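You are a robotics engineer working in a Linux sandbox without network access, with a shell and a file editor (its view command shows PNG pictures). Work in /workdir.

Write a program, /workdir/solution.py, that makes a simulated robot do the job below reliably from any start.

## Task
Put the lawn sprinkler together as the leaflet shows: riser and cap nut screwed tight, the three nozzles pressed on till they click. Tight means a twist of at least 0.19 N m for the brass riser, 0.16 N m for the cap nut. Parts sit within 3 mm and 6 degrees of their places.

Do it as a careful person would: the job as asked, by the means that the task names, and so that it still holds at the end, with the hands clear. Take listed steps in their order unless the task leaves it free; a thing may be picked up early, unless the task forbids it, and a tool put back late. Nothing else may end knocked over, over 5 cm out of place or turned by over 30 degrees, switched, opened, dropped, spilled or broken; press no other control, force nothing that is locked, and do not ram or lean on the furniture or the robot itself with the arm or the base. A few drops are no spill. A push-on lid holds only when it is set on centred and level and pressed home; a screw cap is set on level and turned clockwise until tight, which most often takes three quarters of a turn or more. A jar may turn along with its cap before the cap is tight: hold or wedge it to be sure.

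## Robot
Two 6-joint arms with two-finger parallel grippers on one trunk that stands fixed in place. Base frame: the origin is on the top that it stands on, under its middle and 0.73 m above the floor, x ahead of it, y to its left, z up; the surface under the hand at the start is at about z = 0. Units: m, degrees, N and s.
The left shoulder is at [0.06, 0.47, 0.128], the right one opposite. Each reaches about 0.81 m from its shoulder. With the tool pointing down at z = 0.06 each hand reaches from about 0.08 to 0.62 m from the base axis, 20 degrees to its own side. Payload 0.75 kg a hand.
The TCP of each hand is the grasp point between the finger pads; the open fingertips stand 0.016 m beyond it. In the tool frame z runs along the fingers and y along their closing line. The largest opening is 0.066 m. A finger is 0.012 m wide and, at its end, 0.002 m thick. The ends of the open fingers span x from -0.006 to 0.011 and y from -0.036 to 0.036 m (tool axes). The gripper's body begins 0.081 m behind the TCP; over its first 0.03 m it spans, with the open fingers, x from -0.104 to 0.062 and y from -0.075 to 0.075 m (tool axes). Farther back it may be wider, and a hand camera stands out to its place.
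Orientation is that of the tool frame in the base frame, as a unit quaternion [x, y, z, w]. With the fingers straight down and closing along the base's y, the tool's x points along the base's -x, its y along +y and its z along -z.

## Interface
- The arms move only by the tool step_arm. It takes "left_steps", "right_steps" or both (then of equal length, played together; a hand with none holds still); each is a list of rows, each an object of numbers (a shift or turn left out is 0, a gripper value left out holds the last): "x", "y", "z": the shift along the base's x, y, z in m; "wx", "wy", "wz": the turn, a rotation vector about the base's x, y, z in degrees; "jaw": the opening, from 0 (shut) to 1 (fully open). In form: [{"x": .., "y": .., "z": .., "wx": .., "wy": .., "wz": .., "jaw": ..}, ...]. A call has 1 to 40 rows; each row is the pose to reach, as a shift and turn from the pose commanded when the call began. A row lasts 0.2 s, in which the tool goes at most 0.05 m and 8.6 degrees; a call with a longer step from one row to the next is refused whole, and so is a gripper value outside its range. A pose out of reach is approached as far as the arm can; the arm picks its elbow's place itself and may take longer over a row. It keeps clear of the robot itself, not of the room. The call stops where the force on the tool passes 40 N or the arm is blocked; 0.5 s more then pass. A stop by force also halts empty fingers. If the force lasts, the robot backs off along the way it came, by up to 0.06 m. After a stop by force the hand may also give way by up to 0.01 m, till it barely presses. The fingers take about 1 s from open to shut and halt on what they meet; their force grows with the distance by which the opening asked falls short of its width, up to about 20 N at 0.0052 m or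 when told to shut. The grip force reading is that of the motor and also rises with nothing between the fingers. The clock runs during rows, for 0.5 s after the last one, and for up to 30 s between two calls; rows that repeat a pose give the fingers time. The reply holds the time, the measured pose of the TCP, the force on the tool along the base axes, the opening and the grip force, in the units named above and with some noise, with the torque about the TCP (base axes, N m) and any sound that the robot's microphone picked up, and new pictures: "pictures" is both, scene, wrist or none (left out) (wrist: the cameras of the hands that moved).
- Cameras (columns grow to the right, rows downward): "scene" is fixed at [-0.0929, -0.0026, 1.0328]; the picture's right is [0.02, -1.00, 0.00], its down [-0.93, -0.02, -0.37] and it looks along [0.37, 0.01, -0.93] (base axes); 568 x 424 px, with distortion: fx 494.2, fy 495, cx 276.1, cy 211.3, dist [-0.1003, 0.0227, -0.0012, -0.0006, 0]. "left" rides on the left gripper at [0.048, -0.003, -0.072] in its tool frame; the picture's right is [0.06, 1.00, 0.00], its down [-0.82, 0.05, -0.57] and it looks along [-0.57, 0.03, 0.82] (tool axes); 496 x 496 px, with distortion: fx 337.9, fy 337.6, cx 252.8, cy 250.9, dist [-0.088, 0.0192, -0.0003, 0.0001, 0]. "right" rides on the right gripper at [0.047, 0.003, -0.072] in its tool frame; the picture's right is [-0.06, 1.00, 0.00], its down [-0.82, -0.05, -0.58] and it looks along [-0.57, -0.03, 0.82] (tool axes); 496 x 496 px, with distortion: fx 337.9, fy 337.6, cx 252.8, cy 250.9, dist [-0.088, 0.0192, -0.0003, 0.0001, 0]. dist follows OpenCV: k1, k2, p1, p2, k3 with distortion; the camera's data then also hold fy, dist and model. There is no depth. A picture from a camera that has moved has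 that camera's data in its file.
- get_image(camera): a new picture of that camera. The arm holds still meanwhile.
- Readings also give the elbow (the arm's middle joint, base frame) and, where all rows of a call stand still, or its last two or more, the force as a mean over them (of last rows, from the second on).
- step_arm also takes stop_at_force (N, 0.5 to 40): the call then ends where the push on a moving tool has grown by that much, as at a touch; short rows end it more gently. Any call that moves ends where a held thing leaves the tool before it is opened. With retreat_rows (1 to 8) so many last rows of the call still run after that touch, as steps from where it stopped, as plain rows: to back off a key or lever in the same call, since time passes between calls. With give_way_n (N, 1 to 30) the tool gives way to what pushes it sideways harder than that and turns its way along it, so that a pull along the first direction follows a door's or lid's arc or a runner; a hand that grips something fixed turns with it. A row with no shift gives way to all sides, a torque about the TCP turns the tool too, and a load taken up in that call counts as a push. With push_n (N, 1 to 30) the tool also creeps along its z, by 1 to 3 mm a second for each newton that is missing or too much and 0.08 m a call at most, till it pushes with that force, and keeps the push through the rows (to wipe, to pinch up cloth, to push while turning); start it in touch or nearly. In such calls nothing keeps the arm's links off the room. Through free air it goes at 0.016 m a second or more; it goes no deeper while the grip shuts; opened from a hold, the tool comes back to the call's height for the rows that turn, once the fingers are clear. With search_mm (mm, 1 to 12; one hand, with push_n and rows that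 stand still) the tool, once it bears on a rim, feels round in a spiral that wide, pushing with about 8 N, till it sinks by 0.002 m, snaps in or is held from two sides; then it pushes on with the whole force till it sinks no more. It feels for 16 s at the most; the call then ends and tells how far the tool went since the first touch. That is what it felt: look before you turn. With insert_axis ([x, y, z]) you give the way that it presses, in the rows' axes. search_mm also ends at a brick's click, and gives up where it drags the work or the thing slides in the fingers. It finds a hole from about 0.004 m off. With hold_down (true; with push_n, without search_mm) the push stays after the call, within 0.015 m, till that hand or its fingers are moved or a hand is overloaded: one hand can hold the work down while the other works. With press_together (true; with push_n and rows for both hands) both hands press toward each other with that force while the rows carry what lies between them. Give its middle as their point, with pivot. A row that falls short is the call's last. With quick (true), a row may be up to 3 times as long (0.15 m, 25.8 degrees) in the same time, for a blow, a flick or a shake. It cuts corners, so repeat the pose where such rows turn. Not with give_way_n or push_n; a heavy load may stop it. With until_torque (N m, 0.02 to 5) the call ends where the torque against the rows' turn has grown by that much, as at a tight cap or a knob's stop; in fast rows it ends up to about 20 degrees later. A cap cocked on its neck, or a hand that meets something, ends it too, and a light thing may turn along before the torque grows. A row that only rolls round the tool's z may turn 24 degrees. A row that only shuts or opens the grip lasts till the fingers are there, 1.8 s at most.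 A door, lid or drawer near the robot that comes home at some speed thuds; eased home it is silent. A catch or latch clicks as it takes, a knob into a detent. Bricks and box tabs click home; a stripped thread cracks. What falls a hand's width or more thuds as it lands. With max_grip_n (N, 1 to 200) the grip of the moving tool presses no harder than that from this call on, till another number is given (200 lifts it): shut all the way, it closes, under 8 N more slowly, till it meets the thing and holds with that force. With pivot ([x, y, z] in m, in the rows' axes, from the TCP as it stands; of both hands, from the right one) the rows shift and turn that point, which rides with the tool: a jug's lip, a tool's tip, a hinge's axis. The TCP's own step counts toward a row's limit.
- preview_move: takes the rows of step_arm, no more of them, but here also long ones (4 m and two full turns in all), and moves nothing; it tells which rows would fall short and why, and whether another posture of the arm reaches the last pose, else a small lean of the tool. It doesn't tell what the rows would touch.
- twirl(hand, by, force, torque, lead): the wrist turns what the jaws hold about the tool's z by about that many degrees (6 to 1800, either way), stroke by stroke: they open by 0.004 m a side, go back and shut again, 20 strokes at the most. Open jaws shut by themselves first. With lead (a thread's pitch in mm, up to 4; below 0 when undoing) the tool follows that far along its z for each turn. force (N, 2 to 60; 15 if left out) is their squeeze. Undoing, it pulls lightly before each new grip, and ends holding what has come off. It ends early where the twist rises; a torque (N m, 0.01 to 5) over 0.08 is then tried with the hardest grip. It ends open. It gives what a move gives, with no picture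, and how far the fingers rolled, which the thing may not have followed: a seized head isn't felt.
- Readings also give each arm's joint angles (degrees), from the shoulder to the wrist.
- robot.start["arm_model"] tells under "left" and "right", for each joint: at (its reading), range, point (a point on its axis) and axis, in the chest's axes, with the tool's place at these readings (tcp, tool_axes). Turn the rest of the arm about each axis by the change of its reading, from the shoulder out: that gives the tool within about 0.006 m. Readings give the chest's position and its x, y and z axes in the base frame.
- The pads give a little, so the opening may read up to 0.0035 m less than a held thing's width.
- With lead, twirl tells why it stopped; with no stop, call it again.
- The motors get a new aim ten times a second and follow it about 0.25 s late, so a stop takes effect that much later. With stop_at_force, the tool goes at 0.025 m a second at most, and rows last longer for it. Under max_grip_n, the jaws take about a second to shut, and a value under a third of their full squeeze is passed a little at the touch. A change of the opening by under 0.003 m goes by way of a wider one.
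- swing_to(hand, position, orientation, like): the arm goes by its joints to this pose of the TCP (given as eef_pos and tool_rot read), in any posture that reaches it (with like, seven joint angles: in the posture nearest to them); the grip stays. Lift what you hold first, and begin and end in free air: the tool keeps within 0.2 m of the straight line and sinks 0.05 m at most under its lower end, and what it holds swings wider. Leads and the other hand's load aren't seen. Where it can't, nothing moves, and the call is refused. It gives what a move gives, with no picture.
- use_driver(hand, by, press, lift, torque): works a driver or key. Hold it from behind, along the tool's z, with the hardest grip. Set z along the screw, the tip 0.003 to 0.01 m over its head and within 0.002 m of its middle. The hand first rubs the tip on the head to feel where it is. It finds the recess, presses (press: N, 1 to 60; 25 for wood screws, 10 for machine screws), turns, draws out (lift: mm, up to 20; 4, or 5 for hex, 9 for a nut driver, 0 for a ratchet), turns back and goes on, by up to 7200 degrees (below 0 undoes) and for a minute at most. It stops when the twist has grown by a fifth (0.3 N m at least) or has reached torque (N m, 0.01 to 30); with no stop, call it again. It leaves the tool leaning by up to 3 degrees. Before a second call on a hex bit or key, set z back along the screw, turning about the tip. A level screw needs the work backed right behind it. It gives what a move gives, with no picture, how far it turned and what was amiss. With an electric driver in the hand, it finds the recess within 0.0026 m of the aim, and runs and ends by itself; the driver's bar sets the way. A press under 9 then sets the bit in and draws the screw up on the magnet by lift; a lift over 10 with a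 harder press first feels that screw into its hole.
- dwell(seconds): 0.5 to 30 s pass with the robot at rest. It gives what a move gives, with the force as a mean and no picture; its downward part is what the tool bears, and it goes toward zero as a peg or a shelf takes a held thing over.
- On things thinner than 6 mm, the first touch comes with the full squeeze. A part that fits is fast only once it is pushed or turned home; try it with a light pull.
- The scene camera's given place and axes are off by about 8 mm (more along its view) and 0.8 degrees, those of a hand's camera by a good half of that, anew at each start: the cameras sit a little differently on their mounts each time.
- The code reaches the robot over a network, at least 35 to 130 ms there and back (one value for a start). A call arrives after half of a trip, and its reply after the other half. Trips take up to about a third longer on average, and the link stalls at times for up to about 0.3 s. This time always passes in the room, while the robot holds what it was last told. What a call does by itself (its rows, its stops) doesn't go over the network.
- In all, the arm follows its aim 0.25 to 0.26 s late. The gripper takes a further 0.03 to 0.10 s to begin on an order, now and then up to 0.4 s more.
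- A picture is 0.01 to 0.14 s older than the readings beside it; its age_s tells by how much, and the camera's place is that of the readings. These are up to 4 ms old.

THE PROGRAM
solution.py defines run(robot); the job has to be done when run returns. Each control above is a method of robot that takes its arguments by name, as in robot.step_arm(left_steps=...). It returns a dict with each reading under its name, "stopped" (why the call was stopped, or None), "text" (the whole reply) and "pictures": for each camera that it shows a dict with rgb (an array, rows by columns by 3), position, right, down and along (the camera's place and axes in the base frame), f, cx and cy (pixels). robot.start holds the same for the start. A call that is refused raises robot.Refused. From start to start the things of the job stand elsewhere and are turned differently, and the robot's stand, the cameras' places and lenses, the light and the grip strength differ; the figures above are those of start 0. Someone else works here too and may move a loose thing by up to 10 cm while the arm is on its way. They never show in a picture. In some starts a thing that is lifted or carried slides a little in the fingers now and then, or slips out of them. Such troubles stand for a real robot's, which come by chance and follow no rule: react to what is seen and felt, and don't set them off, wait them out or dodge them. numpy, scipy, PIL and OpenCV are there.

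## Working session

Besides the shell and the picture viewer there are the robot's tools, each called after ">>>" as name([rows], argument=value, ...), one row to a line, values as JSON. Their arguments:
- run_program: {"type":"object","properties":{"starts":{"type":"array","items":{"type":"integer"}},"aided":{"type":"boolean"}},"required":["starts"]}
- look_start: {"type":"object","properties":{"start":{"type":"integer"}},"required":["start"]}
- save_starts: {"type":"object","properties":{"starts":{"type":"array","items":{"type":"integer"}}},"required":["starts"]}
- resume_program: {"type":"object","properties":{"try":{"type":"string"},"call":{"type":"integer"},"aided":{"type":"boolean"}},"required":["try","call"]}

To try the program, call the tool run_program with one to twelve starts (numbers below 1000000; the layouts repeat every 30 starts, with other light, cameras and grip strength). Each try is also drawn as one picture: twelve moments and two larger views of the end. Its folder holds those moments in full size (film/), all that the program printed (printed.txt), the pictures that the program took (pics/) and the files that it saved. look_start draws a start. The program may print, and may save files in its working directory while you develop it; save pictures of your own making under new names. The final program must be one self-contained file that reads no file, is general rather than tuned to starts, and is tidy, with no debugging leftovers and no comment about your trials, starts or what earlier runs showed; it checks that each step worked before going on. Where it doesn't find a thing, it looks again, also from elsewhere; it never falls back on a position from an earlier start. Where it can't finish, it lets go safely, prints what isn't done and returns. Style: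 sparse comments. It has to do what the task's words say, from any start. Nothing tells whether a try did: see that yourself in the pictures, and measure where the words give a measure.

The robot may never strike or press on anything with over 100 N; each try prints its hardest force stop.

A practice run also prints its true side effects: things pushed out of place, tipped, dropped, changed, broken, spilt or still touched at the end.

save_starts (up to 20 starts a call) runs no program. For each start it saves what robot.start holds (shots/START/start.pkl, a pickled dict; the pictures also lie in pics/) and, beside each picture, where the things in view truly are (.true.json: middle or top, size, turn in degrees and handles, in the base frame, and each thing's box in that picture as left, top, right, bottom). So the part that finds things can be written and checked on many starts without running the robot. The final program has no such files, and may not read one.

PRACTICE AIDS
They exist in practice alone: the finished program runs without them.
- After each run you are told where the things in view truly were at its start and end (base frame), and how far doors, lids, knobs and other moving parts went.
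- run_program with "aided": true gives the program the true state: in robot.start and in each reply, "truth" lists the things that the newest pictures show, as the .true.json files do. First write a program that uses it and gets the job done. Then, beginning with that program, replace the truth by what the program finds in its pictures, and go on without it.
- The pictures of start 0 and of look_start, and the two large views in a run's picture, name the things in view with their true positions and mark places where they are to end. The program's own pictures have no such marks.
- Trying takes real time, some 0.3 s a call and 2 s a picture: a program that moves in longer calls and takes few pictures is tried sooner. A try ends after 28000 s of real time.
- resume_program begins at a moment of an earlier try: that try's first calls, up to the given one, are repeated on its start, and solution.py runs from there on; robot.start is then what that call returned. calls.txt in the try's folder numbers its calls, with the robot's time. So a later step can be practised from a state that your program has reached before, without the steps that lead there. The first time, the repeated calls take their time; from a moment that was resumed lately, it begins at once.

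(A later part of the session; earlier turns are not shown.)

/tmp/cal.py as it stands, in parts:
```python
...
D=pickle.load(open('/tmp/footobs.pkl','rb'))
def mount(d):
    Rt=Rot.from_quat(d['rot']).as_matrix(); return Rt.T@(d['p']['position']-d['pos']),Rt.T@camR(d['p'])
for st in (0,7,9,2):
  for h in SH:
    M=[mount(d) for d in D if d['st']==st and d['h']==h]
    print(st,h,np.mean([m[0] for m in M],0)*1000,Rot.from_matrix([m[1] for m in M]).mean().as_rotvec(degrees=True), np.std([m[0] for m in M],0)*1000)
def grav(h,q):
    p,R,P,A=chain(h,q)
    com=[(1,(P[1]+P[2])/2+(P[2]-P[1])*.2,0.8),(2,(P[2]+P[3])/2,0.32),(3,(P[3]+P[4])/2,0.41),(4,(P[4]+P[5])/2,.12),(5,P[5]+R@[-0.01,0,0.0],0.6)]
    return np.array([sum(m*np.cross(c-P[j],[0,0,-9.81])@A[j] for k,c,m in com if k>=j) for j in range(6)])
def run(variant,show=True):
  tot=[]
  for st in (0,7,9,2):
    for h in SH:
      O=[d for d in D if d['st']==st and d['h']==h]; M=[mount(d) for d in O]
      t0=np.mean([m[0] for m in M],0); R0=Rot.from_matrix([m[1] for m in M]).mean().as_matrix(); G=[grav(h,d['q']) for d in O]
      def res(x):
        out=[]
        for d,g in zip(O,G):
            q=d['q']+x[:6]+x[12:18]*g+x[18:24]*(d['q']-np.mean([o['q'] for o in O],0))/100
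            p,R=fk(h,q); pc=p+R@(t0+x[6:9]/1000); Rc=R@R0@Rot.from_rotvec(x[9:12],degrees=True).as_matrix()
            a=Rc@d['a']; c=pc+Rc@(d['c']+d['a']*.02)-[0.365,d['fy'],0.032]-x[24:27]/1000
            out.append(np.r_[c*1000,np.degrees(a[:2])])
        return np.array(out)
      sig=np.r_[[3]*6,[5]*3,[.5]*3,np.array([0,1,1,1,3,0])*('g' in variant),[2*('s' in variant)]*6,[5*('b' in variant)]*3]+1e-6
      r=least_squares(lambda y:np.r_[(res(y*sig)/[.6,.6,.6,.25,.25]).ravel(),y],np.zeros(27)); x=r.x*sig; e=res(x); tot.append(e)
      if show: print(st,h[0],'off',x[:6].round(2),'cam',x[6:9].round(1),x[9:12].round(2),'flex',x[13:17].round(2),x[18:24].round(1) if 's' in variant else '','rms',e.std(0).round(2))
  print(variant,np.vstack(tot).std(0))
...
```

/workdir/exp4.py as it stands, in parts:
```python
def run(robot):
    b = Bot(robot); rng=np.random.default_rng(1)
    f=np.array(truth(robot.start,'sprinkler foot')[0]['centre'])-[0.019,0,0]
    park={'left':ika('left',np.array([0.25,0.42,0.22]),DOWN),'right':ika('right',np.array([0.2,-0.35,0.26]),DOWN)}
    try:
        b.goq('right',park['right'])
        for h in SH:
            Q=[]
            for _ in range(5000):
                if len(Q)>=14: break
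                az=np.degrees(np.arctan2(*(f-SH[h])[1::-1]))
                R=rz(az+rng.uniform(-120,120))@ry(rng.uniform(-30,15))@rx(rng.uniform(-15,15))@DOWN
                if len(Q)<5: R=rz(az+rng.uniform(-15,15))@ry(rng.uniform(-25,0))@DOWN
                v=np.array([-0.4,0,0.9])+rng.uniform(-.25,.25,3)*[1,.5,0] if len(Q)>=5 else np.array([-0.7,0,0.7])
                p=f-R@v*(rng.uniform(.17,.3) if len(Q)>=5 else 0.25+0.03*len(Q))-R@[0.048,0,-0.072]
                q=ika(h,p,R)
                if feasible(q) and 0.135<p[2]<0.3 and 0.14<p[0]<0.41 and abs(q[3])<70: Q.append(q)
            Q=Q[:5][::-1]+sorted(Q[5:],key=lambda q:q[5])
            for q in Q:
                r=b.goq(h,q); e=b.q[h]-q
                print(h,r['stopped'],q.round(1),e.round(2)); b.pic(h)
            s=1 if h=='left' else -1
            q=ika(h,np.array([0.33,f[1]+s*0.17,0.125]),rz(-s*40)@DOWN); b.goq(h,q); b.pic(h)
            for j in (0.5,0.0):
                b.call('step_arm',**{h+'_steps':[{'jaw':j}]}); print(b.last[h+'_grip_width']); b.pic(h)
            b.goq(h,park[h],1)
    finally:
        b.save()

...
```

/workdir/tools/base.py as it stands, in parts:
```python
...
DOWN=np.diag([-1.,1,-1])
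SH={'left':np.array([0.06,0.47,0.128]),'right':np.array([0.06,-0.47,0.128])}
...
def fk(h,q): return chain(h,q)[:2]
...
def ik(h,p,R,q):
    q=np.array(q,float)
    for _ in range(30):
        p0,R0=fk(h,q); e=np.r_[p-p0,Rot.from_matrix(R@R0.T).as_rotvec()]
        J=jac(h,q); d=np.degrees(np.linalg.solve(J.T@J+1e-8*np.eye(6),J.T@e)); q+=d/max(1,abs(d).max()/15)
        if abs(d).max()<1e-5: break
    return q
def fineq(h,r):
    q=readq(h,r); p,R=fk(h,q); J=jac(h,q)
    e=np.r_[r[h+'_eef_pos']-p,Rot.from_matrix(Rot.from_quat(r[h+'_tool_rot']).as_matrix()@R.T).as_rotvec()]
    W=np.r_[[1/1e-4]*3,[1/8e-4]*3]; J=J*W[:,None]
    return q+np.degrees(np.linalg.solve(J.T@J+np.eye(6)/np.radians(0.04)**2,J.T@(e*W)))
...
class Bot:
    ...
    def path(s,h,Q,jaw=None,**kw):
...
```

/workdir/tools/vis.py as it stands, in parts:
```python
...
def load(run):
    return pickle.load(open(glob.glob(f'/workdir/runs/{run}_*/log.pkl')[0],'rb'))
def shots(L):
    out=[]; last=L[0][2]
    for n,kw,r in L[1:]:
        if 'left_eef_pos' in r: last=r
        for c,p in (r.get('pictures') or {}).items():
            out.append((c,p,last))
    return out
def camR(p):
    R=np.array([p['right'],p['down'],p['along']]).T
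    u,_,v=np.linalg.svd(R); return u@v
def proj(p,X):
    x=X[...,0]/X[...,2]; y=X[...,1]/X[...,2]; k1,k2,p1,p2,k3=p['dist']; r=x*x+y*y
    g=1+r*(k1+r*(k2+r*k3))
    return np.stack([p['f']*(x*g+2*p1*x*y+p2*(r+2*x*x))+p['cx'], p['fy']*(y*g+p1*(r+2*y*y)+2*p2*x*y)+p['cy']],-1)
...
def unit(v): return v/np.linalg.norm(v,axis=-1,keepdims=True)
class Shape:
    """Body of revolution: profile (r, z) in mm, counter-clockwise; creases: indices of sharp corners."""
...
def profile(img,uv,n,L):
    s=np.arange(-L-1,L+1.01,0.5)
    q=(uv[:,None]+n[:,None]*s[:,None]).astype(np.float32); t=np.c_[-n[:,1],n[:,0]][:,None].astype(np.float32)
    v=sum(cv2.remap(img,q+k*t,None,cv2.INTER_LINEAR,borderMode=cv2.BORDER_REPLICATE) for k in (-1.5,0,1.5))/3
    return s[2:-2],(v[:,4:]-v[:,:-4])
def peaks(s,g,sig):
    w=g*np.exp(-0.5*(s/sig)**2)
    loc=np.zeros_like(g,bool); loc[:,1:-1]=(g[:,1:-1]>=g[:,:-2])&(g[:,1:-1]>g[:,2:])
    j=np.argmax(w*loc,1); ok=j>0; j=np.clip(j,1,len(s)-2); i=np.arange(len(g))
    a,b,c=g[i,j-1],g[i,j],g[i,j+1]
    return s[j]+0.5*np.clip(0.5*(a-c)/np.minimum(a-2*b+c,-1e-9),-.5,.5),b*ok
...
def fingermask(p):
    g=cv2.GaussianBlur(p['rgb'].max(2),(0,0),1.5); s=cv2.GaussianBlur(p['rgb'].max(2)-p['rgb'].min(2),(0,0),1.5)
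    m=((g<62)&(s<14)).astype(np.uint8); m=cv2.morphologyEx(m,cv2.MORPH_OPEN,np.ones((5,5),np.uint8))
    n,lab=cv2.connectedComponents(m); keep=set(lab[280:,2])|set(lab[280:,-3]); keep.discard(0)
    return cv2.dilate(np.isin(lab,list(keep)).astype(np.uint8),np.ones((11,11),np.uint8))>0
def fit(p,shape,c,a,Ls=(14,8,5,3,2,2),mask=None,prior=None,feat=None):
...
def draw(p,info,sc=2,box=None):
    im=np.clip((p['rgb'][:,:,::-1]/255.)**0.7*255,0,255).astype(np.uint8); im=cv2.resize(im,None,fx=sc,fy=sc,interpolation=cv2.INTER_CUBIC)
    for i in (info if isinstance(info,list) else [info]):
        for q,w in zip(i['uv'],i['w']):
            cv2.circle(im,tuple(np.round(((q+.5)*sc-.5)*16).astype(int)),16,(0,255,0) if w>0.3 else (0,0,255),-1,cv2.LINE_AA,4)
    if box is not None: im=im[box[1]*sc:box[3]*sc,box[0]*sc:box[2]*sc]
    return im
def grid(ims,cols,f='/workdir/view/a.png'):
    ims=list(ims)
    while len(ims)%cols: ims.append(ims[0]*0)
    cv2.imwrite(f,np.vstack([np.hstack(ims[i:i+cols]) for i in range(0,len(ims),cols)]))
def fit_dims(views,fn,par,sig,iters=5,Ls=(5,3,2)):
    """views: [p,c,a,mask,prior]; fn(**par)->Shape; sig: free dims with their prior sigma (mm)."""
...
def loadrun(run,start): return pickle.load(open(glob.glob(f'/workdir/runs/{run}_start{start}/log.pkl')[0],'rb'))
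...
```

```bash
cd /workdir; cat > /tmp/t.py <<'E'
import sys; sys.path.insert(0,'/workdir/tools')
from vis import *; from kin import *
for h in SH:
    M=[]
    for s in range(30):
        d=pickle.load(open(f'shots/{s}/start.pkl','rb')); p=d['pictures'][h]; am=d['arm_model'][h]
        Rt=np.array(am['tool_axes']).T
        M.append(np.r_[Rt.T@(p['position']-d[h+'_eef_pos'])*1000,Rot.from_matrix(Rt.T@camR(p)).as_rotvec(degrees=True),p['f'],p['cx'],p['cy'],p['dist'][0]])
    M=np.array(M); print(h,M.mean(0),M.std(0)); print(M[[0,7,9,2],:6])
E
python3 /tmp/t.py
python3 - <<'E'
s=open('/tmp/cal.py').read()
a=s.index("def mount"); b=s.index("def grav")
s=s[:a]+'''def mount(d):
    z=pickle.load(open(f"shots/{d['st']}/start.pkl",'rb')); h=d['h']; p=z['pictures'][h]; Rt=np.array(z['arm_model'][h]['tool_axes']).T
    return Rt.T@(p['position']-z[h+'_eef_pos']),Rt.T@camR(p)
for d in D:
    t,Rm=mount(d); R=camR(d['p'])@Rm.T; q=ik(d['h'],d['p']['position']-R@t,R,d['q']); d['dq']=q-d['q']; d['q']=q
print(np.array([d['dq'] for d in D]).std(0))
'''+s[b:]
s=s.replace("np.zeros(27));","np.zeros(27),loss='soft_l1',f_scale=2);").replace("tot.append(e)","tot.append(e); variant=='g' and st==0 and h=='left' and print(np.c_[e,[o['q'] for o in O]].round(1))")
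open('/tmp/cal.py','w').write(s)
E
time timeout 500 python3 /tmp/cal.py | sed 's/  */ /g'
```

```text
left [ 47.377   -2.6287 -72.0894 -28.0648 -26.4148  83.6094 337.9    252.8    250.9     -0.088 ] [0.7957 0.7952 0.4943 0.0481 0.0581 0.0541 0.     0.     0.     0.    ]
[[ 48.7665  -3.4006 -72.295  -28.0939 -26.4069  83.5991]
 [ 47.1595  -2.3284 -71.3956 -28.0593 -26.3847  83.5353]
 [ 46.1049  -3.8705 -69.6654 -28.0012 -26.4339  83.6468]
 [ 48.0162  -1.8125 -72.1829 -28.0351 -26.3873  83.6739]]
right [ 47.2731   2.9355 -70.8    -26.8577 -28.4952  90.1893 337.9    252.8    250.9     -0.088 ] [0.9865 0.8371 0.3592 0.0472 0.0581 0.058  0.     0.     0.     0.    ]
[[ 48.8095   3.0864 -70.77   -26.8809 -28.4703  90.202 ]
 [ 46.4441   3.0876 -70.7989 -26.8621 -28.4805  90.1199]
 [ 48.3429   2.0424 -70.8846 -26.7762 -28.5109  90.22  ]
 [ 47.4644   4.1752 -70.8104 -26.8143 -28.4748  90.2751]]
[0.1294 0.3397 0.5433 0.1007 0.3083 0.1703]
 [0.739 0.926 0.9973 0.2304 0.189 ]
[[ 1.3 -2.2 0.3 0.1 -0.1 -59.9 -11.4 106. 0.1 81.3 -11.2]
 [ 1.2 -2. 0.6 0. -0.2 -66.7 -13.8 120. 6. 60.9 -24.4]
 [ 1. -1. -0.6 0.1 -0.1 -49.3 -0.8 103.4 -2.4 73.7 17.7]
 [ 0.7 -0.7 -0.9 0.1 -0.2 -52.1 3.7 101.4 -1.1 71.1 10.9]
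 [ -0. -0.3 -1.4 0.1 -0.1 -52. 11.4 93.6 -0.3 74.7 14.2]
 [ 0.3 0.9 -0.1 0. 0.2 -57.7 33. 59.4 -1.6 85.9 -84. ]
 [ -0.3 -0.2 0.3 -0.3 0.1 -75.2 14.2 91.6 23.1 63.3 -74.4]
 [ -0.1 -1. 0.5 0.2 0.2 -67. 19.5 66.1 2.5 87.2 -58.2]
 [ 0.4 -0. 0.2 0.1 0.2 -55.8 21.6 62.1 -1.2 90.3 -56.1]
 [ -0.3 0.1 -0.7 -0.1 -0.1 -72.7 15.3 88.1 15.6 74.5 -52.9]
 [ -0.9 0.9 -0.8 0. 0. -68.8 38.4 46.7 15.1 97.5 -49.3]
 [ -0.1 -0.2 1.5 -0. 0.1 -45.7 15.1 86.5 -18.1 66.9 66.6]
 [ -0.5 0.8 0.6 -0. -0. -40. 21.6 69.9 -17.2 88.6 68.3]
 [ 3.2 -3.6 5.7 -1.2 0.7 -55.8 50.1 14.6 14.3 120.9 91.3]
 [ -1.1 1. 0.2 -0.1 0.2 -53.5 43.9 48.9 -0.3 87.5 -0.3]
 [ -1. 1. 0.1 -0.1 -0. -53.9 43.6 39.9 0.1 96.5 -1.1]
 [ -0.4 1.6 -0.3 -0. 0.2 -53.9 43.7 39.8 0.4 96.9 -53.9]
 [ -0.2 1.4 0.4 -0.1 0.2 -53.5 42.7 51. -0.1 86.3 -53.4]
 [ -1.5 1.2 -0.2 -0.1 0.1 -53.6 44.6 49.7 -0.2 87.3 46.5]
 [ -2.5 2.3 -0.6 -0.3 -0. -53.7 43.6 39.7 -0.3 96.8 96.5]
 [ -0.2 1.7 -0.6 0.2 -0.3 -54.5 17.4 104.5 3.5 23.2 -4.7]
 [ -0.2 -0. -0.2 -0.1 0.2 -53.5 29.1 62.5 -0.1 88.2 -0.7]]
0 l off [ 0.23 1.39 4.94 1.71 2.13 -1.93] cam [-1.5 1.8 -9.8] [-0.25 0.06 -0.04] flex [-0.08 -1.73 -0.42 0.16] rms [1.1 1.39 1.35 0.28 0.22]
0 r off [ 1.36 0.64 0.99 -4.01 -1.34 -5.27] cam [ 0.1 0.1 -3.6] [0.16 0.48 0.17] flex [-0.04 -0.24 -0.74 -0.02] rms [0.47 0.7 0.33 0.15 0.06]
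7 l off [ 1.28 -0.58 0.67 -3.01 1.67 -1.36] cam [-2.5 5.7 -6.2] [ 0.22 -0.24 -0.26] flex [ 0.05 -0.25 -0.42 0.13] rms [0.44 0.62 0.32 0.06 0.09]
7 r off [ 0.92 -0.46 0.49 -1.42 -0.76 -0.47] cam [4.7 5.2 0.2] [ 0.17 -0.02 -0.07] flex [ 0.04 -0.07 0.3 0.23] rms [0.32 0.29 0.25 0.07 0.14]
9 l off [-0.35 -0.64 0.64 0.55 -0.94 3.13] cam [ 7.1 -0.9 -13.8] [0.13 0.38 0.37] flex [ 0.06 -0.05 0.37 1.05] rms [0.68 0.41 0.4 0.08 0.13]
9 r off [ 2.23 0.45 -0.53 -5.12 -1.72 1.08] cam [-7.9 0.1 2. ] [-0.07 -0.19 -0.1 ] flex [ 0.02 0.09 -0.39 -0.69] rms [0.27 0.4 0.3 0.13 0.09]
2 l off [-0.76 0.98 0.01 3.06 1.21 -2.76] cam [-0.5 -0.3 -0.1] [ 0.09 0. -0.08] flex [-0.04 -0.3 -0.53 1.19] rms [0.72 0.71 0.61 0.15 0.17]
2 r off [ 1.54 -0.43 1.75 -3.3 -1.61 0.5 ] cam [-3.3 -0.9 2.1] [-0.2 0.18 0.15] flex [ 0.05 -0.38 0.26 -0.28] rms [0.48 0.57 0.75 0.21 0.16]
g [0.656 0.7758 0.7039 0.1828 0.1594]
gs [0.4199 0.4494 0.7512 0.1425 0.1316]
gb [0.5829 0.7084 0.7396 0.1338 0.1153]
[ 0. 3.5121 3.5344 -0.0126 0.1068 -0.0007] [ 0. 5.7057 3.3811 0.0174 0.0602 -0.0002]
real	0m15.034s
user	0m14.694s
sys	0m0.441s
```

```bash
cd /workdir; cat > /tmp/t.py <<'E'
import sys; sys.path.insert(0,'/workdir/tools')
from vis import *; from kin import *
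S=shots(loadrun('006',0)); out=[]
for cn,p,l in S:
    q=fineq(cn,l); t,R=fk(cn,q); out.append(np.r_[R.T@(p['position']-t)*1000,Rot.from_matrix(R.T@camR(p)).as_rotvec(degrees=True)])
print(np.mean(out,0),np.std(out,0))
for run,st in (('005',0),('008',9)):
  for h in SH:
    A=[];B=[]
    for cn,p,l in shots(loadrun(run,st)):
        if cn!=h: continue
        q=fineq(cn,l); t,R=fk(cn,q); A.append(np.c_[R,np.eye(3)]); B.append((p['position']-t)*1000)
    A=np.vstack(A);B=np.concatenate(B); x=np.linalg.lstsq(A,B,rcond=None)[0]; x0=np.linalg.lstsq(A[:,:3],B,rcond=None)[0]; print(run,h,x,np.std(B-A@x),np.std(B-A[:,:3]@x0))
S=shots(loadrun('008',9))+shots(loadrun('008',7))
grid([cv2.resize(np.clip((S[i][1]['rgb'][130:400,40:460,::-1]/255.)**.55*255,0,255).astype(np.uint8),None,fx=1.3,fy=1.3) for i in (14,15,16,31,32,33,48,49,50)],3)
E
python3 /tmp/t.py
```

```text
[ 47.885   -4.1676 -72.2201 -28.0683 -26.4373  83.5865] [0.1429 0.1628 0.1807 0.0348 0.036  0.049 ]
005 left [ 47.4412  -2.8005 -71.6012  -1.3745  -0.4599   0.591 ] 0.1652387084547593 0.5461335516040029
005 right [ 47.5181   2.8346 -71.5639  -1.4802   0.3023  -0.9124] 0.14251820426807313 0.3546582248358111
008 left [ 45.7093  -2.6431 -68.6702  -0.2779  -1.1741   0.7432] 0.18074918833757864 0.47902300618768534
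008 right [ 47.5105   2.8752 -71.3717  -0.9162  -0.9354  -0.4678] 0.19522146191094303 0.3682932014518577
```

View /workdir/view/a.png

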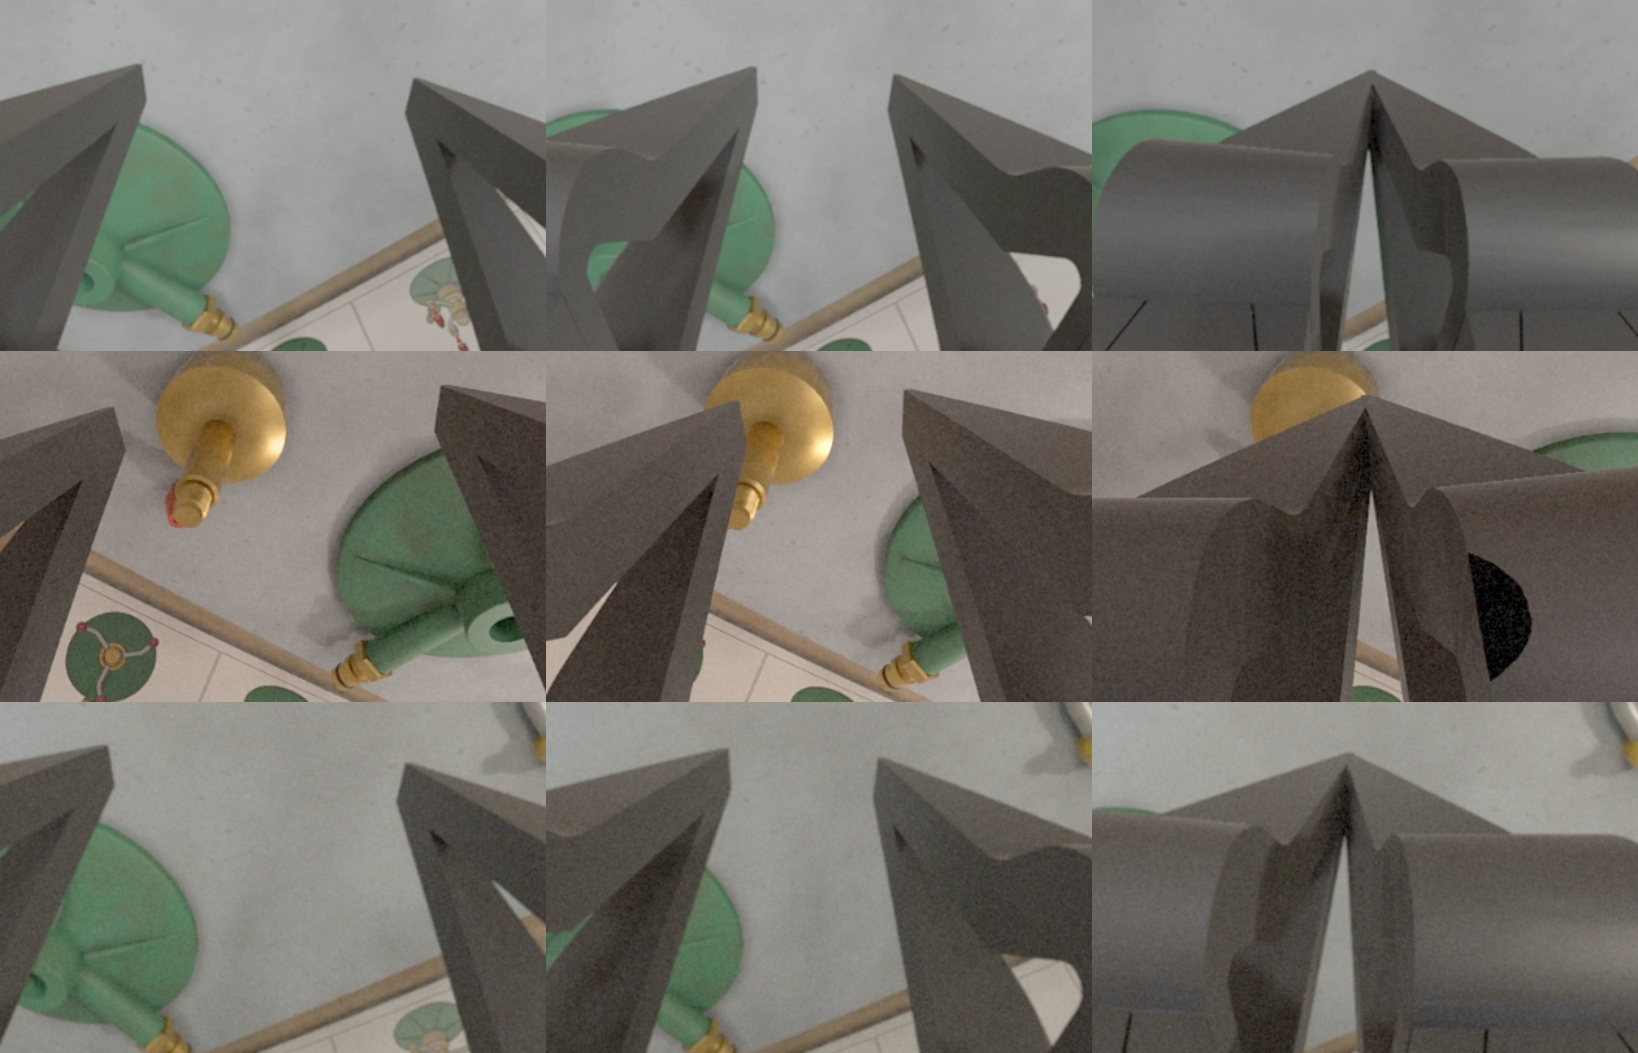

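```bash
cd /workdir; cat > /tmp/fing.py <<'E'
import sys; sys.path.insert(0,'/workdir/tools')
from vis import *; from kin import *
from scipy.optimize import least_squares
T0={'left':np.array([47.4,-2.7,-71.6])/1e3,'right':np.array([47.4,2.9,-71.3])/1e3}
R0={'left':Rot.from_rotvec([-28.06,-26.42,83.61],degrees=True).as_matrix(),'right':Rot.from_rotvec([-26.86,-28.50,90.19],degrees=True).as_matrix()}
def tips(g):
    m=(cv2.GaussianBlur(g,(0,0),1.5)<0.5*np.median(g[50:150,150:350])).astype(np.uint8); m=cv2.morphologyEx(m,cv2.MORPH_OPEN,np.ones((3,3),np.uint8))
    n,lab=cv2.connectedComponents(m); out=[]
    for s,col in((1,3),(-1,-4)):
        k=np.bincount(lab[230:330,col])[1:].argmax()+1; y,x=np.nonzero(lab==k); ok=(y<260)&(y>140)&((x-250)*s<0); i=np.argmax((s*x-y)[ok]); out.append(np.array([x[ok][i],y[ok][i]],float))
    return out
def edge(g,a,b,s,L=5):
    for it in range(3):
        t=unit(b-a); n=np.array([t[1],-t[0]])*s; uv=a+(b-a)*np.linspace(0,1,20)[:,None]
        ss,gr=profile(g[...,None].repeat(3,2),uv,np.tile(n,(20,1)),L); off,st=peaks(ss,np.maximum(gr[...,0],0),L)
        k=np.polyfit(np.linspace(0,1,20),off,1,w=st); a,b=a+n*k[1],b+n*(k[0]+k[1]); L=3
    return a,b
def cross(l,m):
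    x=np.linalg.solve(np.c_[l[1]-l[0],m[0]-m[1]],m[0]-l[0]); return l[0]+(l[1]-l[0])*x[0]
D=[]; ims=[]
for st in (0,7,9,2):
    S=shots(loadrun('008',st))
    for h in SH:
        for w in (0.066,0.033):
            P=[p for c,p,l in S if c==h and abs(l[h+'_grip_width']-w)<.002]
            g=np.median([p['rgb'].astype(np.float32).mean(2) for p in P],0).astype(np.float32); E=[]
            im=cv2.resize(np.clip(g*1.5,0,255).astype(np.uint8),None,fx=3,fy=3,interpolation=cv2.INTER_CUBIC)[...,None].repeat(3,2)
            gs=cv2.GaussianBlur(g,(0,0),.7); roll=0.06*(1 if h=='right' else -1); Q=np.array([[np.cos(roll),np.sin(roll)],[-np.sin(roll),np.cos(roll)]])
            for s,c in zip((1,-1),tips(g)):
                f=lambda v:c+Q@(np.array(v,float)*[s,1]); k=1 if w>.05 else .5
                A=edge(gs,f((-55,19 if w>.05 else 21)),f((-6,1)),s,8); B=edge(gs,f((1+1*k,5)),f((1+4*k,20)),s); C=edge(gs,f((2*k,38)),f((-17*k,100)),s,8)
                E.append(np.array([A[0],cross(A,B),cross(B,C),C[1]]))
                cv2.polylines(im,[np.round((E[-1]+.5)*3-.5).astype(np.int32)],False,(0,0,255),1)
            D.append((st,h,w,E,P[0])); ims.append(cv2.resize(im[400:930,200:1300],None,fx=.4,fy=.4,interpolation=cv2.INTER_AREA))
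grid(ims,4); pickle.dump(D,open('/tmp/fing.pkl','wb'))
E
python3 /tmp/fing.py
```

```text
(no output)
```

View /workdir/view/a.png

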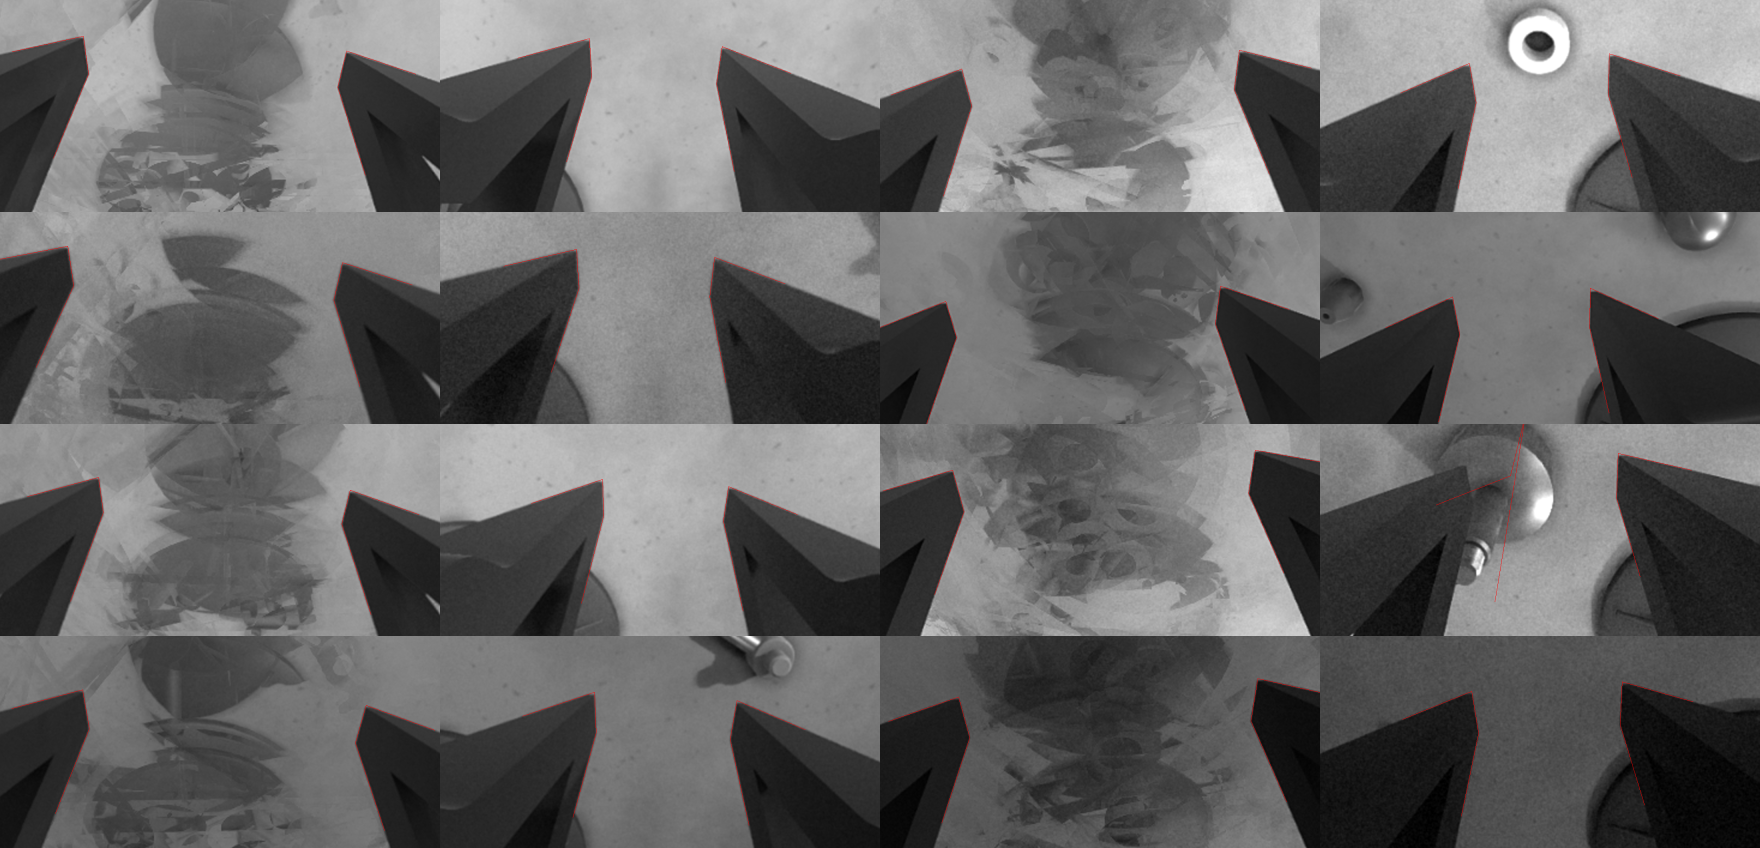

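```bash
cd /workdir; cat > /tmp/cal2.py <<'E'
import sys; sys.path.insert(0,'/workdir/tools')
from vis import *; from kin import *
from scipy.optimize import least_squares
T0={'left':np.array([47.4,-2.7,-71.6])/1e3,'right':np.array([47.4,2.9,-71.3])/1e3}
R0={'left':Rot.from_rotvec([-28.06,-26.42,83.61],degrees=True).as_matrix(),'right':Rot.from_rotvec([-26.86,-28.50,90.19],degrees=True).as_matrix()}
D=pickle.load(open('/tmp/footobs.pkl','rb'))[:112]; F=pickle.load(open('/tmp/fing.pkl','rb')); del F[11]
for d in D:
    R=camR(d['p'])@R0[d['h']].T; q=ik(d['h'],d['p']['position']-R@T0[d['h']],R,d['q']); d['mv']=Rot.from_matrix(R.T@fk(d['h'],d['q'])[1]).magnitude()*57.3
D=[d for d in D if d['mv']<.2 and d['q'][2]>25]; print(len(D))
keys=[(st,h) for st in (0,7,9,2) for h in SH]
g0=np.array([[12,15,-10],[3.5,0,16],[-3.5,0,16],[-7,0,-10.]])
sig=np.r_[[3]*6,[6]*3,[.3]*3,[1.]*3]
def res(x,split=False):
    G=g0+x[:12].reshape(4,3); a=[];b=[]
    for k,(st,h) in enumerate(keys):
        y=x[12+15*k:27+15*k]*sig; t=T0[h]+y[6:9]/1e3; Rm=R0[h]@Rot.from_rotvec(y[9:12],degrees=True).as_matrix()
        for d in D:
            if (d['st'],d['h'])==(st,h):
                p,R=fk(h,d['q']+y[:6]); a.append(np.r_[(p+R@(t+Rm@(d['c']+d['a']*.02))-[0.365,d['fy'],0.032])*1e3+y[12:15],np.degrees((R@Rm@d['a'])[:2])])
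        for s2,h2,w,E,p in F:
            if (s2,h2)==(st,h):
                for s,e in zip((-1,1),E):
                    uv=proj(p,(((G/1e3+[0,w/2,0])*[1,s,1])-t)@Rm)
                    n0=unit(uv[0]-uv[1]); n3=unit(uv[3]-uv[2]); cr=lambda u,v:u[0]*v[1]-u[1]*v[0]
                    b.append(np.r_[(uv[1:3]-e[1:3]).ravel(),cr(n0,e[0]-uv[1]),cr(n3,e[3]-uv[2])])
    if split: return np.array(a),np.array(b)
    return np.r_[(np.array(a)/[.6,.6,.6,.2,.2]).ravel(),np.ravel(b)/.5,x[12:],x[:12]/[20,20,.01,20,20,20,20,20,20,20,20,.01]]
r=least_squares(res,np.zeros(12+15*8),loss='soft_l1',f_scale=2,max_nfev=25); x=r.x; a,b=res(x,True)
print(g0+x[:12].reshape(4,3)); print(a.std(0),b.std(0)); print((x[12:].reshape(8,15)*sig).round(2))
pickle.dump({k:y for k,y in zip(keys,x[12:].reshape(8,15)*sig)},open('/tmp/calib.pkl','wb'))
E
time timeout 550 python3 /tmp/cal2.py
```

```text
100
[[ 14.2973  12.7011 -10.    ]
 [  9.5929   0.041   15.5884]
 [ -0.6977  -0.0846  15.2862]
 [ -9.6825   2.4037 -10.    ]]
[0.4431 0.5273 0.4992 0.1068 0.0953] [0.278  0.3298 0.1133 0.3463 0.1112 0.214 ]
[[  0.24  -0.09   0.22   1.74   1.93  -1.88   0.35   2.32  -8.71  -0.42  -0.01   0.01   1.73  -5.32   0.89]
 [  1.55   0.05   0.59  -4.13  -1.33  -5.69   0.58  -0.17  -1.96   0.06   0.32   0.61   0.6    1.11   0.8 ]
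 [  1.38  -0.17  -0.33  -3.03   1.73  -1.45  -2.27   5.33  -5.08   0.11  -0.25  -0.18  -0.5    1.     0.8 ]
 [  0.8    0.06  -0.04  -1.38  -0.72  -0.61   5.09   5.33   0.02   0.07  -0.07  -0.03  -0.37  -0.48   0.02]
 [ -0.45   0.     0.29   0.51  -1.15   3.07   4.64  -1.34 -11.62   0.18   0.41   0.38  -1.12   1.28   0.89]
 [  2.31   0.62  -0.42  -5.17  -1.4    0.68  -6.48   0.11   2.94  -0.34  -0.46   0.38   0.18   0.41   0.33]
 [ -0.74   0.11  -0.42   3.01   1.52  -2.97   0.44   0.06   0.13  -0.05  -0.14   0.03   1.17  -2.84  -0.02]
 [  1.68   0.34  -0.22  -3.34  -1.49   0.15  -3.16  -1.68   3.58  -0.23   0.11   0.39  -0.89  -1.42   0.38]]
real	0m15.499s
user	0m17.275s
sys	0m0.079s
```

```bash
cd /workdir; cat >> tools/vis.py <<'E'
T0={'left':np.array([47.4,-2.7,-71.6])/1e3,'right':np.array([47.4,2.9,-71.3])/1e3}
R0={'left':Rot.from_rotvec([-28.06,-26.42,83.61],degrees=True).as_matrix(),'right':Rot.from_rotvec([-26.86,-28.50,90.19],degrees=True).as_matrix()}
E
cat > /tmp/dims.py <<'E'
import sys,json; sys.path.insert(0,'/workdir/tools')
from vis import *; from kin import *
CAL=pickle.load(open('/tmp/calib.pkl','rb'))
def views(name,dz,maxd):
    out=[]
    for run,st in (('005',0),('008',0),('008',7),('008',9),('008',2)):
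        L=loadrun(run,st); T=[t for t in L[0][2]['truth'] if t['name']==name and t['tilt']==0]
        for h,p,l in shots(L):
            y=CAL[st,h]; t,R=fk(h,fineq(h,l)+y[:6]); pc=t+R@(T0[h]+y[6:9]/1e3)+y[12:15]/1e3; Rc=R@R0[h]@Rot.from_rotvec(y[9:12],degrees=True).as_matrix()
            for x in T:
                c=Rc.T@(np.r_[x['centre'][:2],x['foot_top_z'][0]]-pc); a=Rc[2]
                if c[2]<.03 or np.linalg.norm(c)>maxd: continue
                uv=proj(p,np.array([c,c+a*dz])); m=fingermask(p)
                if (uv>35).all() and (uv<460).all() and not m[uv[:,1].astype(int),uv[:,0].astype(int)].any(): out.append([p,c,a.copy(),m,[.003,.003,.0008,.003,.003]])
    return out
def screen(rc=9.5,zf=19,rf=14.3,H=27,ri=8): return Shape([(0,0),(rc,0),(rc,zf),(rf,zf),(rf,H),(ri,H),(ri,3),(0,3)],creases=(4,5),skip=(6,))
def bush(r=14,H=12,ri=7): return Shape([(ri,0),(r,0),(r,H),(ri,H)],creases=(2,3))
def nut(r=14.7,z1=14,r2=12,z2=18.5,r3=7,z3=21.3,H=22): return Shape([(0,0),(r,0),(r,z1),(r2,z2),(r3,z3),(0,H)])
def nozzle(r=8.7,z1=13,rt=4.5,H=24,rh=1.5): return Shape([(0,0),(r,0),(r,z1),(rt,H),(rh,H),(rh,20),(0,20)],creases=(3,4),skip=(5,))
def riser(r=25.2,z1=22,z2=24,rs=6.5,z3=66,rt=5.5,z4=77.5,r5=4.3,H=79): return Shape([(0,0),(r,0),(r,z1),(rs,z2),(rs,z3),(rt,z3),(rt,z4),(r5,H),(0,H)],creases=(2,3,4,7))
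def hub(r=16,H=25,ri=7): return Shape([(ri,0),(r,0),(r,H),(ri,H)],creases=(2,3))
import inspect
ims=[]
for name,fn,dz,maxd,sig in (('grit screen',screen,.027,.16,dict(rc=1,zf=2,rf=1,ri=1,H=.3)),('bearing bush',bush,.012,.16,dict(r=1,ri=1,H=.3)),('cap nut',nut,.022,.16,dict(r=1,z1=2,z2=2,z3=1,H=.3)),('arm nozzle',nozzle,.024,.16,dict(r=1,z1=2,rt=1,rh=1,H=.3)),('brass riser',riser,.079,.26,dict(r=1,z1=3,z2=3,rs=1,z3=3,rt=1,r5=1,H=.3)),('three-arm rotor',hub,.025,.2,dict(r=2,ri=1,H=.3))):
    V=views(name,dz,maxd); print(name,len(V)); par={k:v.default for k,v in inspect.signature(fn).parameters.items()}
    for v in V:
        c0=v[1]; v[1],v[2],_=fit(v[0],fn(**par),v[1],v[2],(16,12,8,5),v[3],[.003,.003,.001,.003,.003]); v[4]=[.003,.003,.001,.003,.003]
    par,infos=fit_dims(V,fn,par,sig,5)
    o=np.argsort([np.linalg.norm(v[1]) for v in V])
    for i in list(o[:6])+[o[0]]*(6-len(o[:6])):
        uv=infos[i]['uv']; c=(uv.min(0)+uv.max(0))/2; r=np.ptp(uv,axis=0).max()/2+12; im=draw(V[i][0],infos[i],4)
        ims.append(cv2.resize(cv2.getRectSubPix(im,(int(r*8),int(r*8)),tuple(c*4)),(280,280),interpolation=cv2.INTER_AREA))
grid(ims,6)
E
time timeout 550 python3 /tmp/dims.py
```

```text
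grit screen 3
{'rc': (9.74, 0.05), 'zf': (17.39, 0.11), 'rf': (14.46, 0.04), 'ri': (8.65, 0.03), 'H': (26.06, 0.11)}
bearing bush 3
{'r': (13.91, 0.04), 'ri': (7.47, 0.02), 'H': (12.1, 0.06)}
cap nut 3
{'r': (14.67, 0.04), 'z1': (12.86, 0.13), 'z2': (17.46, 0.11), 'z3': (20.43, 0.14), 'H': (22.0, 0.3)}
arm nozzle 2
{'r': (8.84, 0.05), 'z1': (12.28, 0.26), 'rt': (4.43, 0.03), 'rh': (1.13, 0.03), 'H': (23.46, 0.15)}
brass riser 2
{'r': (25.35, 0.06), 'z1': (22.08, 0.15), 'z2': (25.76, 0.23), 'rs': (6.14, 0.04), 'z3': (66.0, 0.19), 'rt': (5.65, 0.09), 'r5': (4.49, 0.11), 'H': (78.9, 0.19)}
three-arm rotor 4
{'r': (16.01, 0.06), 'ri': (6.8, 0.04), 'H': (24.93, 0.2)}
real	0m3.776s
user	0m3.313s
sys	0m0.367s
```

View /workdir/view/a.png

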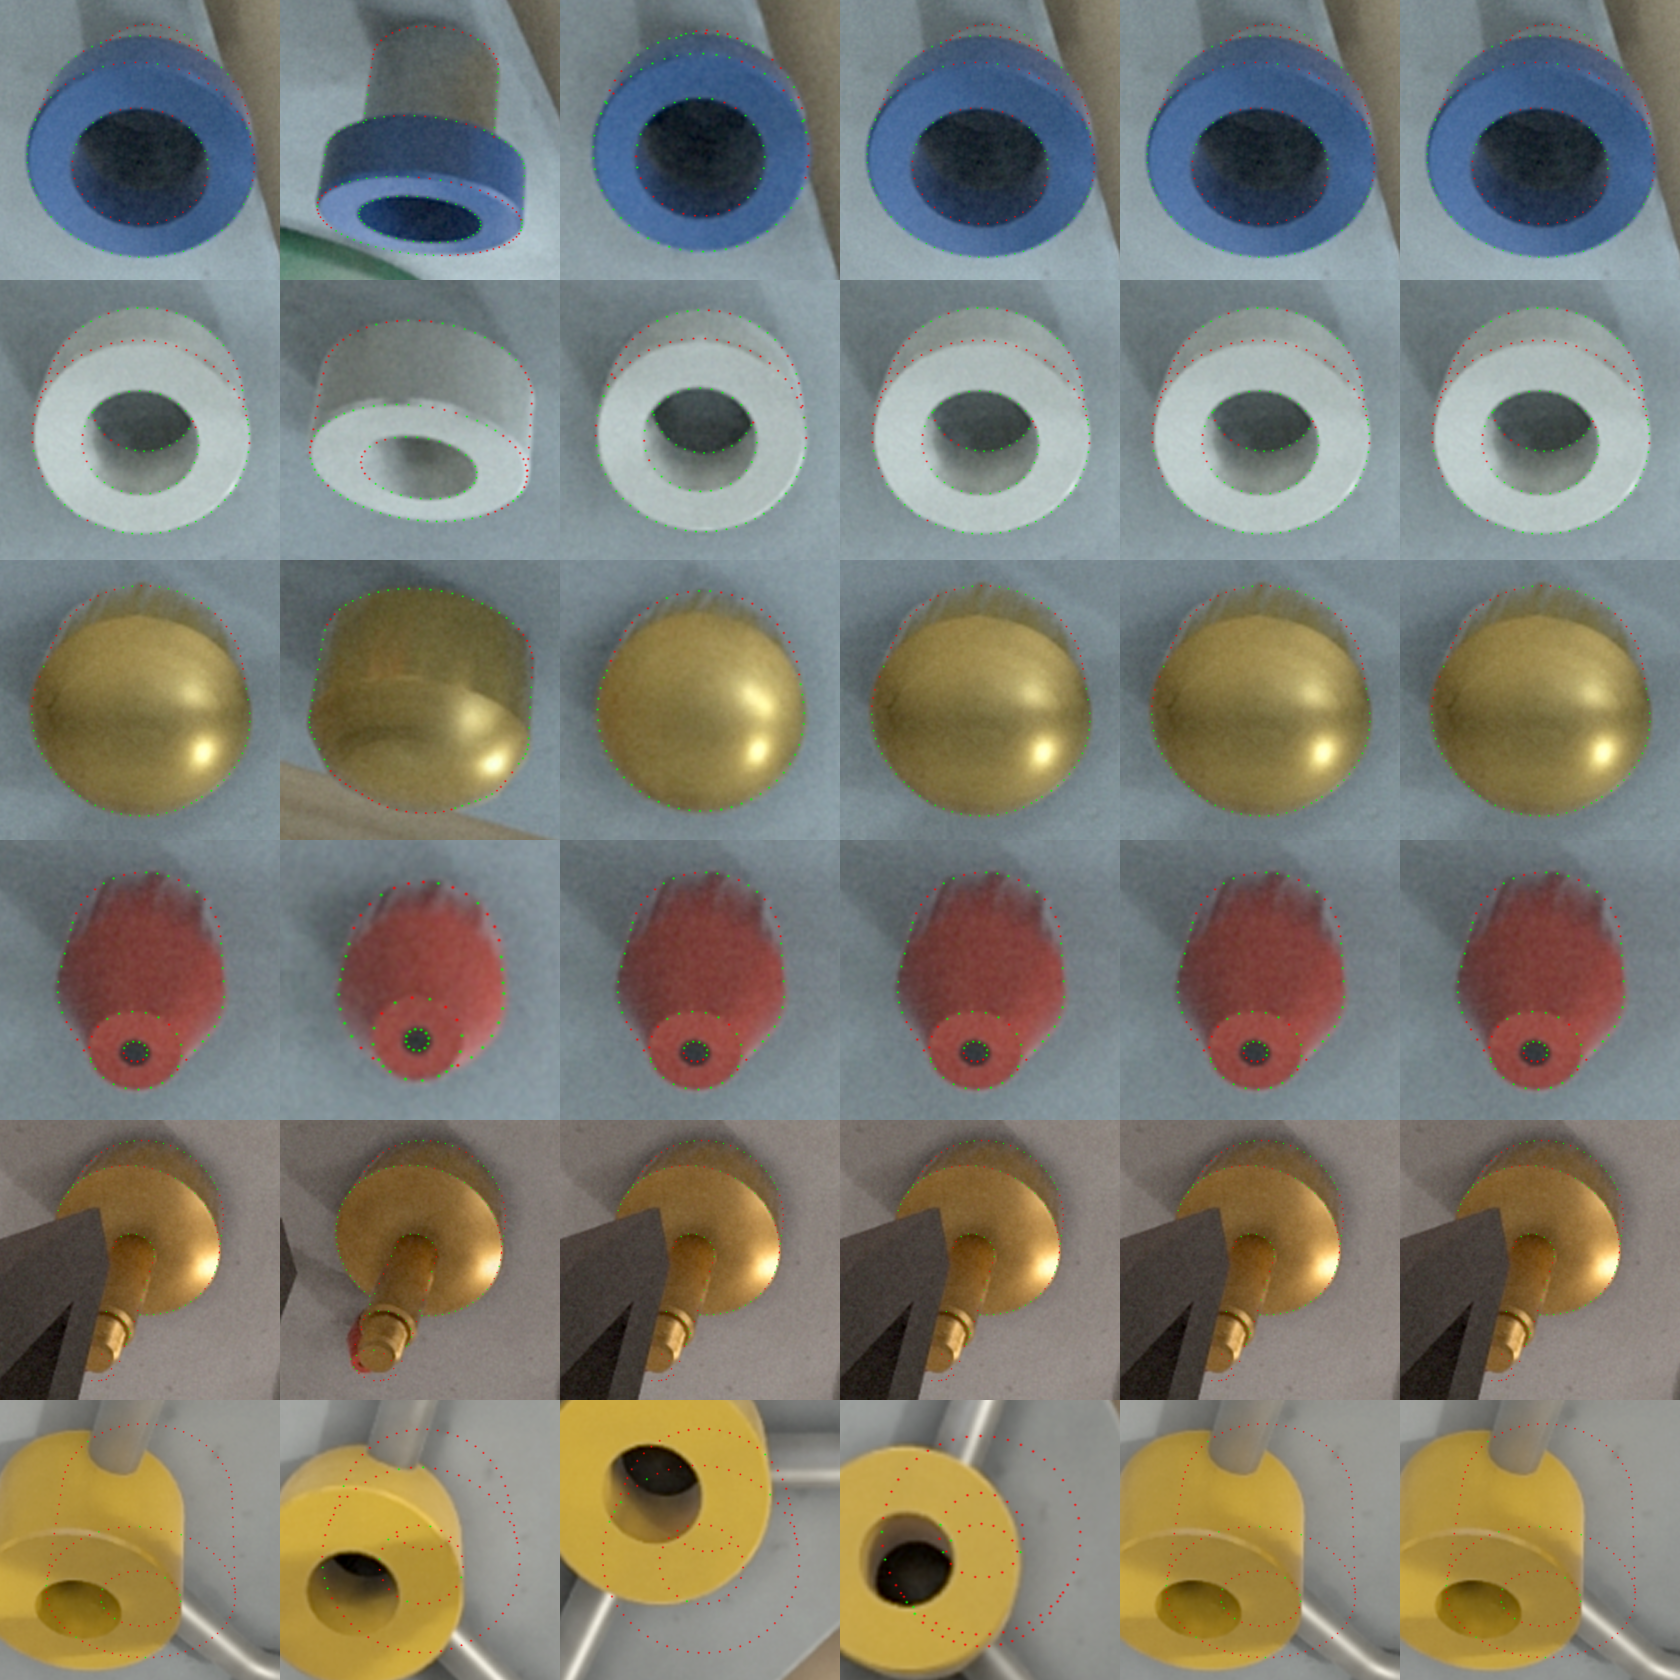

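```bash
cd /workdir; cat > /tmp/lag.py <<'E'
import sys; sys.path.insert(0,'/workdir/tools')
from vis import *; from kin import *
from scipy.optimize import least_squares
exec(open('/tmp/cal.py').read().split('def grav')[1].split('def run')[0].join(['def grav','']))
for run,st in (('008',0),('008',7),('008',9),('008',2),('005',0)):
  L=loadrun(run,st)
  for h in SH:
    p=np.array(L[0][2][h+'_eef_pos']); R=DOWN.copy(); O=[]; qp=fineq(h,L[0][2])
    for n,kw,r in L[1:]:
        if n=='step_arm' and h+'_steps' in kw and 'x' in kw[h+'_steps'][-1]:
            if 'out of reach' in r['text']: break
            row=kw[h+'_steps'][-1]; p=p+[row[k] for k in 'xyz']; R=Rot.from_rotvec([row[k] for k in('wx','wy','wz')],degrees=True).as_matrix()@R
            q=fineq(h,r); d=q-qp; qp=q
            if q[2]>35: O.append((p,R,q,d,grav(h,q)))
    if len(O)<8: continue
    def res(x):
        return np.array([(ik(h,p+x[:3]/1e3,R,q)-q-np.sign(d)*x[3:9]+np.r_[0,x[9:13],0]*g)*(abs(d)>.5) for p,R,q,d,g in O])
    r=least_squares(lambda x:np.r_[res(x).ravel()/.2,x/np.r_[[10]*3,[2]*10]],np.zeros(13),loss='soft_l1'); x=r.x
    print(st,h[0],len(O),'p0',x[:3].round(1),'band',x[3:9].round(2),'sag',x[9:].round(2),'rms',res(x).std(0).round(2))
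E
time timeout 550 python3 /tmp/lag.py | sed 's/  */ /g'
```

```text
0 l 15 p0 [1. 1.4 8.6] band [0.06 0.75 0.52 0.25 0.28 0.11] sag [ 0.12 0.14 0.02 -0.07] rms [0.15 0.21 0.31 0.14 0.21 0.24]
0 r 15 p0 [ 1.3 -1.7 5.3] band [0.12 0.78 0.63 0.28 0.31 0.43] sag [0.16 0.09 2.78 0.95] rms [0.29 0.18 0.29 0.16 0.19 0.37]
7 l 15 p0 [1.6 1.3 9.5] band [0.02 0.86 0.52 0.24 0.32 0.06] sag [ 0.13 0.2 0.33 -1.17] rms [0.15 0.32 0.2 0.23 0.2 0.28]
7 r 17 p0 [-0.2 -0.4 3.6] band [-0.01 0.62 0.51 0.09 0.32 0.15] sag [0.13 0.1 0.11 0.27] rms [0.18 0.22 0.26 0.21 0.21 0.24]
9 l 15 p0 [ 0.1 -0.8 6.1] band [0.18 0.67 0.53 0.31 0.34 0.16] sag [ 0.13 0.12 -0.05 -0.05] rms [0.14 0.22 0.19 0.15 0.23 0.21]
9 r 15 p0 [28.9 40.5 29.1] band [ 0.09 0.78 0.38 -0.12 0.04 0.29] sag [0.22 0.06 6.96 2.72] rms [0.46 2.43 1.62 0.33 0.8 0.92]
2 l 16 p0 [0.1 5. 8.1] band [0.07 0.68 0.38 0.4 0.19 0.15] sag [ 0.19 -0.09 0.03 3.28] rms [0.16 0.34 0.4 0.32 0.33 0.32]
2 r 17 p0 [-0.4 -0.9 2.8] band [0.08 0.81 0.53 0.12 0.39 0.27] sag [0.13 0.1 0.32 1.59] rms [0.17 0.29 0.29 0.13 0.21 0.24]
0 l 28 p0 [1.5 1.3 7.5] band [0.06 0.58 0.57 0.22 0.44 0.12] sag [ 0.03 0.22 -1.72 0.2 ] rms [0.12 0.33 0.43 0.35 0.36 0.5 ]
0 r 53 p0 [ 1.4 -1.6 5.1] band [ 0.11 0.76 0.55 -0.05 0.28 -0.05] sag [0.14 0.19 0.56 0.34] rms [0.21 0.24 0.39 0.39 0.34 0.46]
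real	0m20.638s
user	0m20.679s
sys	0m0.066s
```

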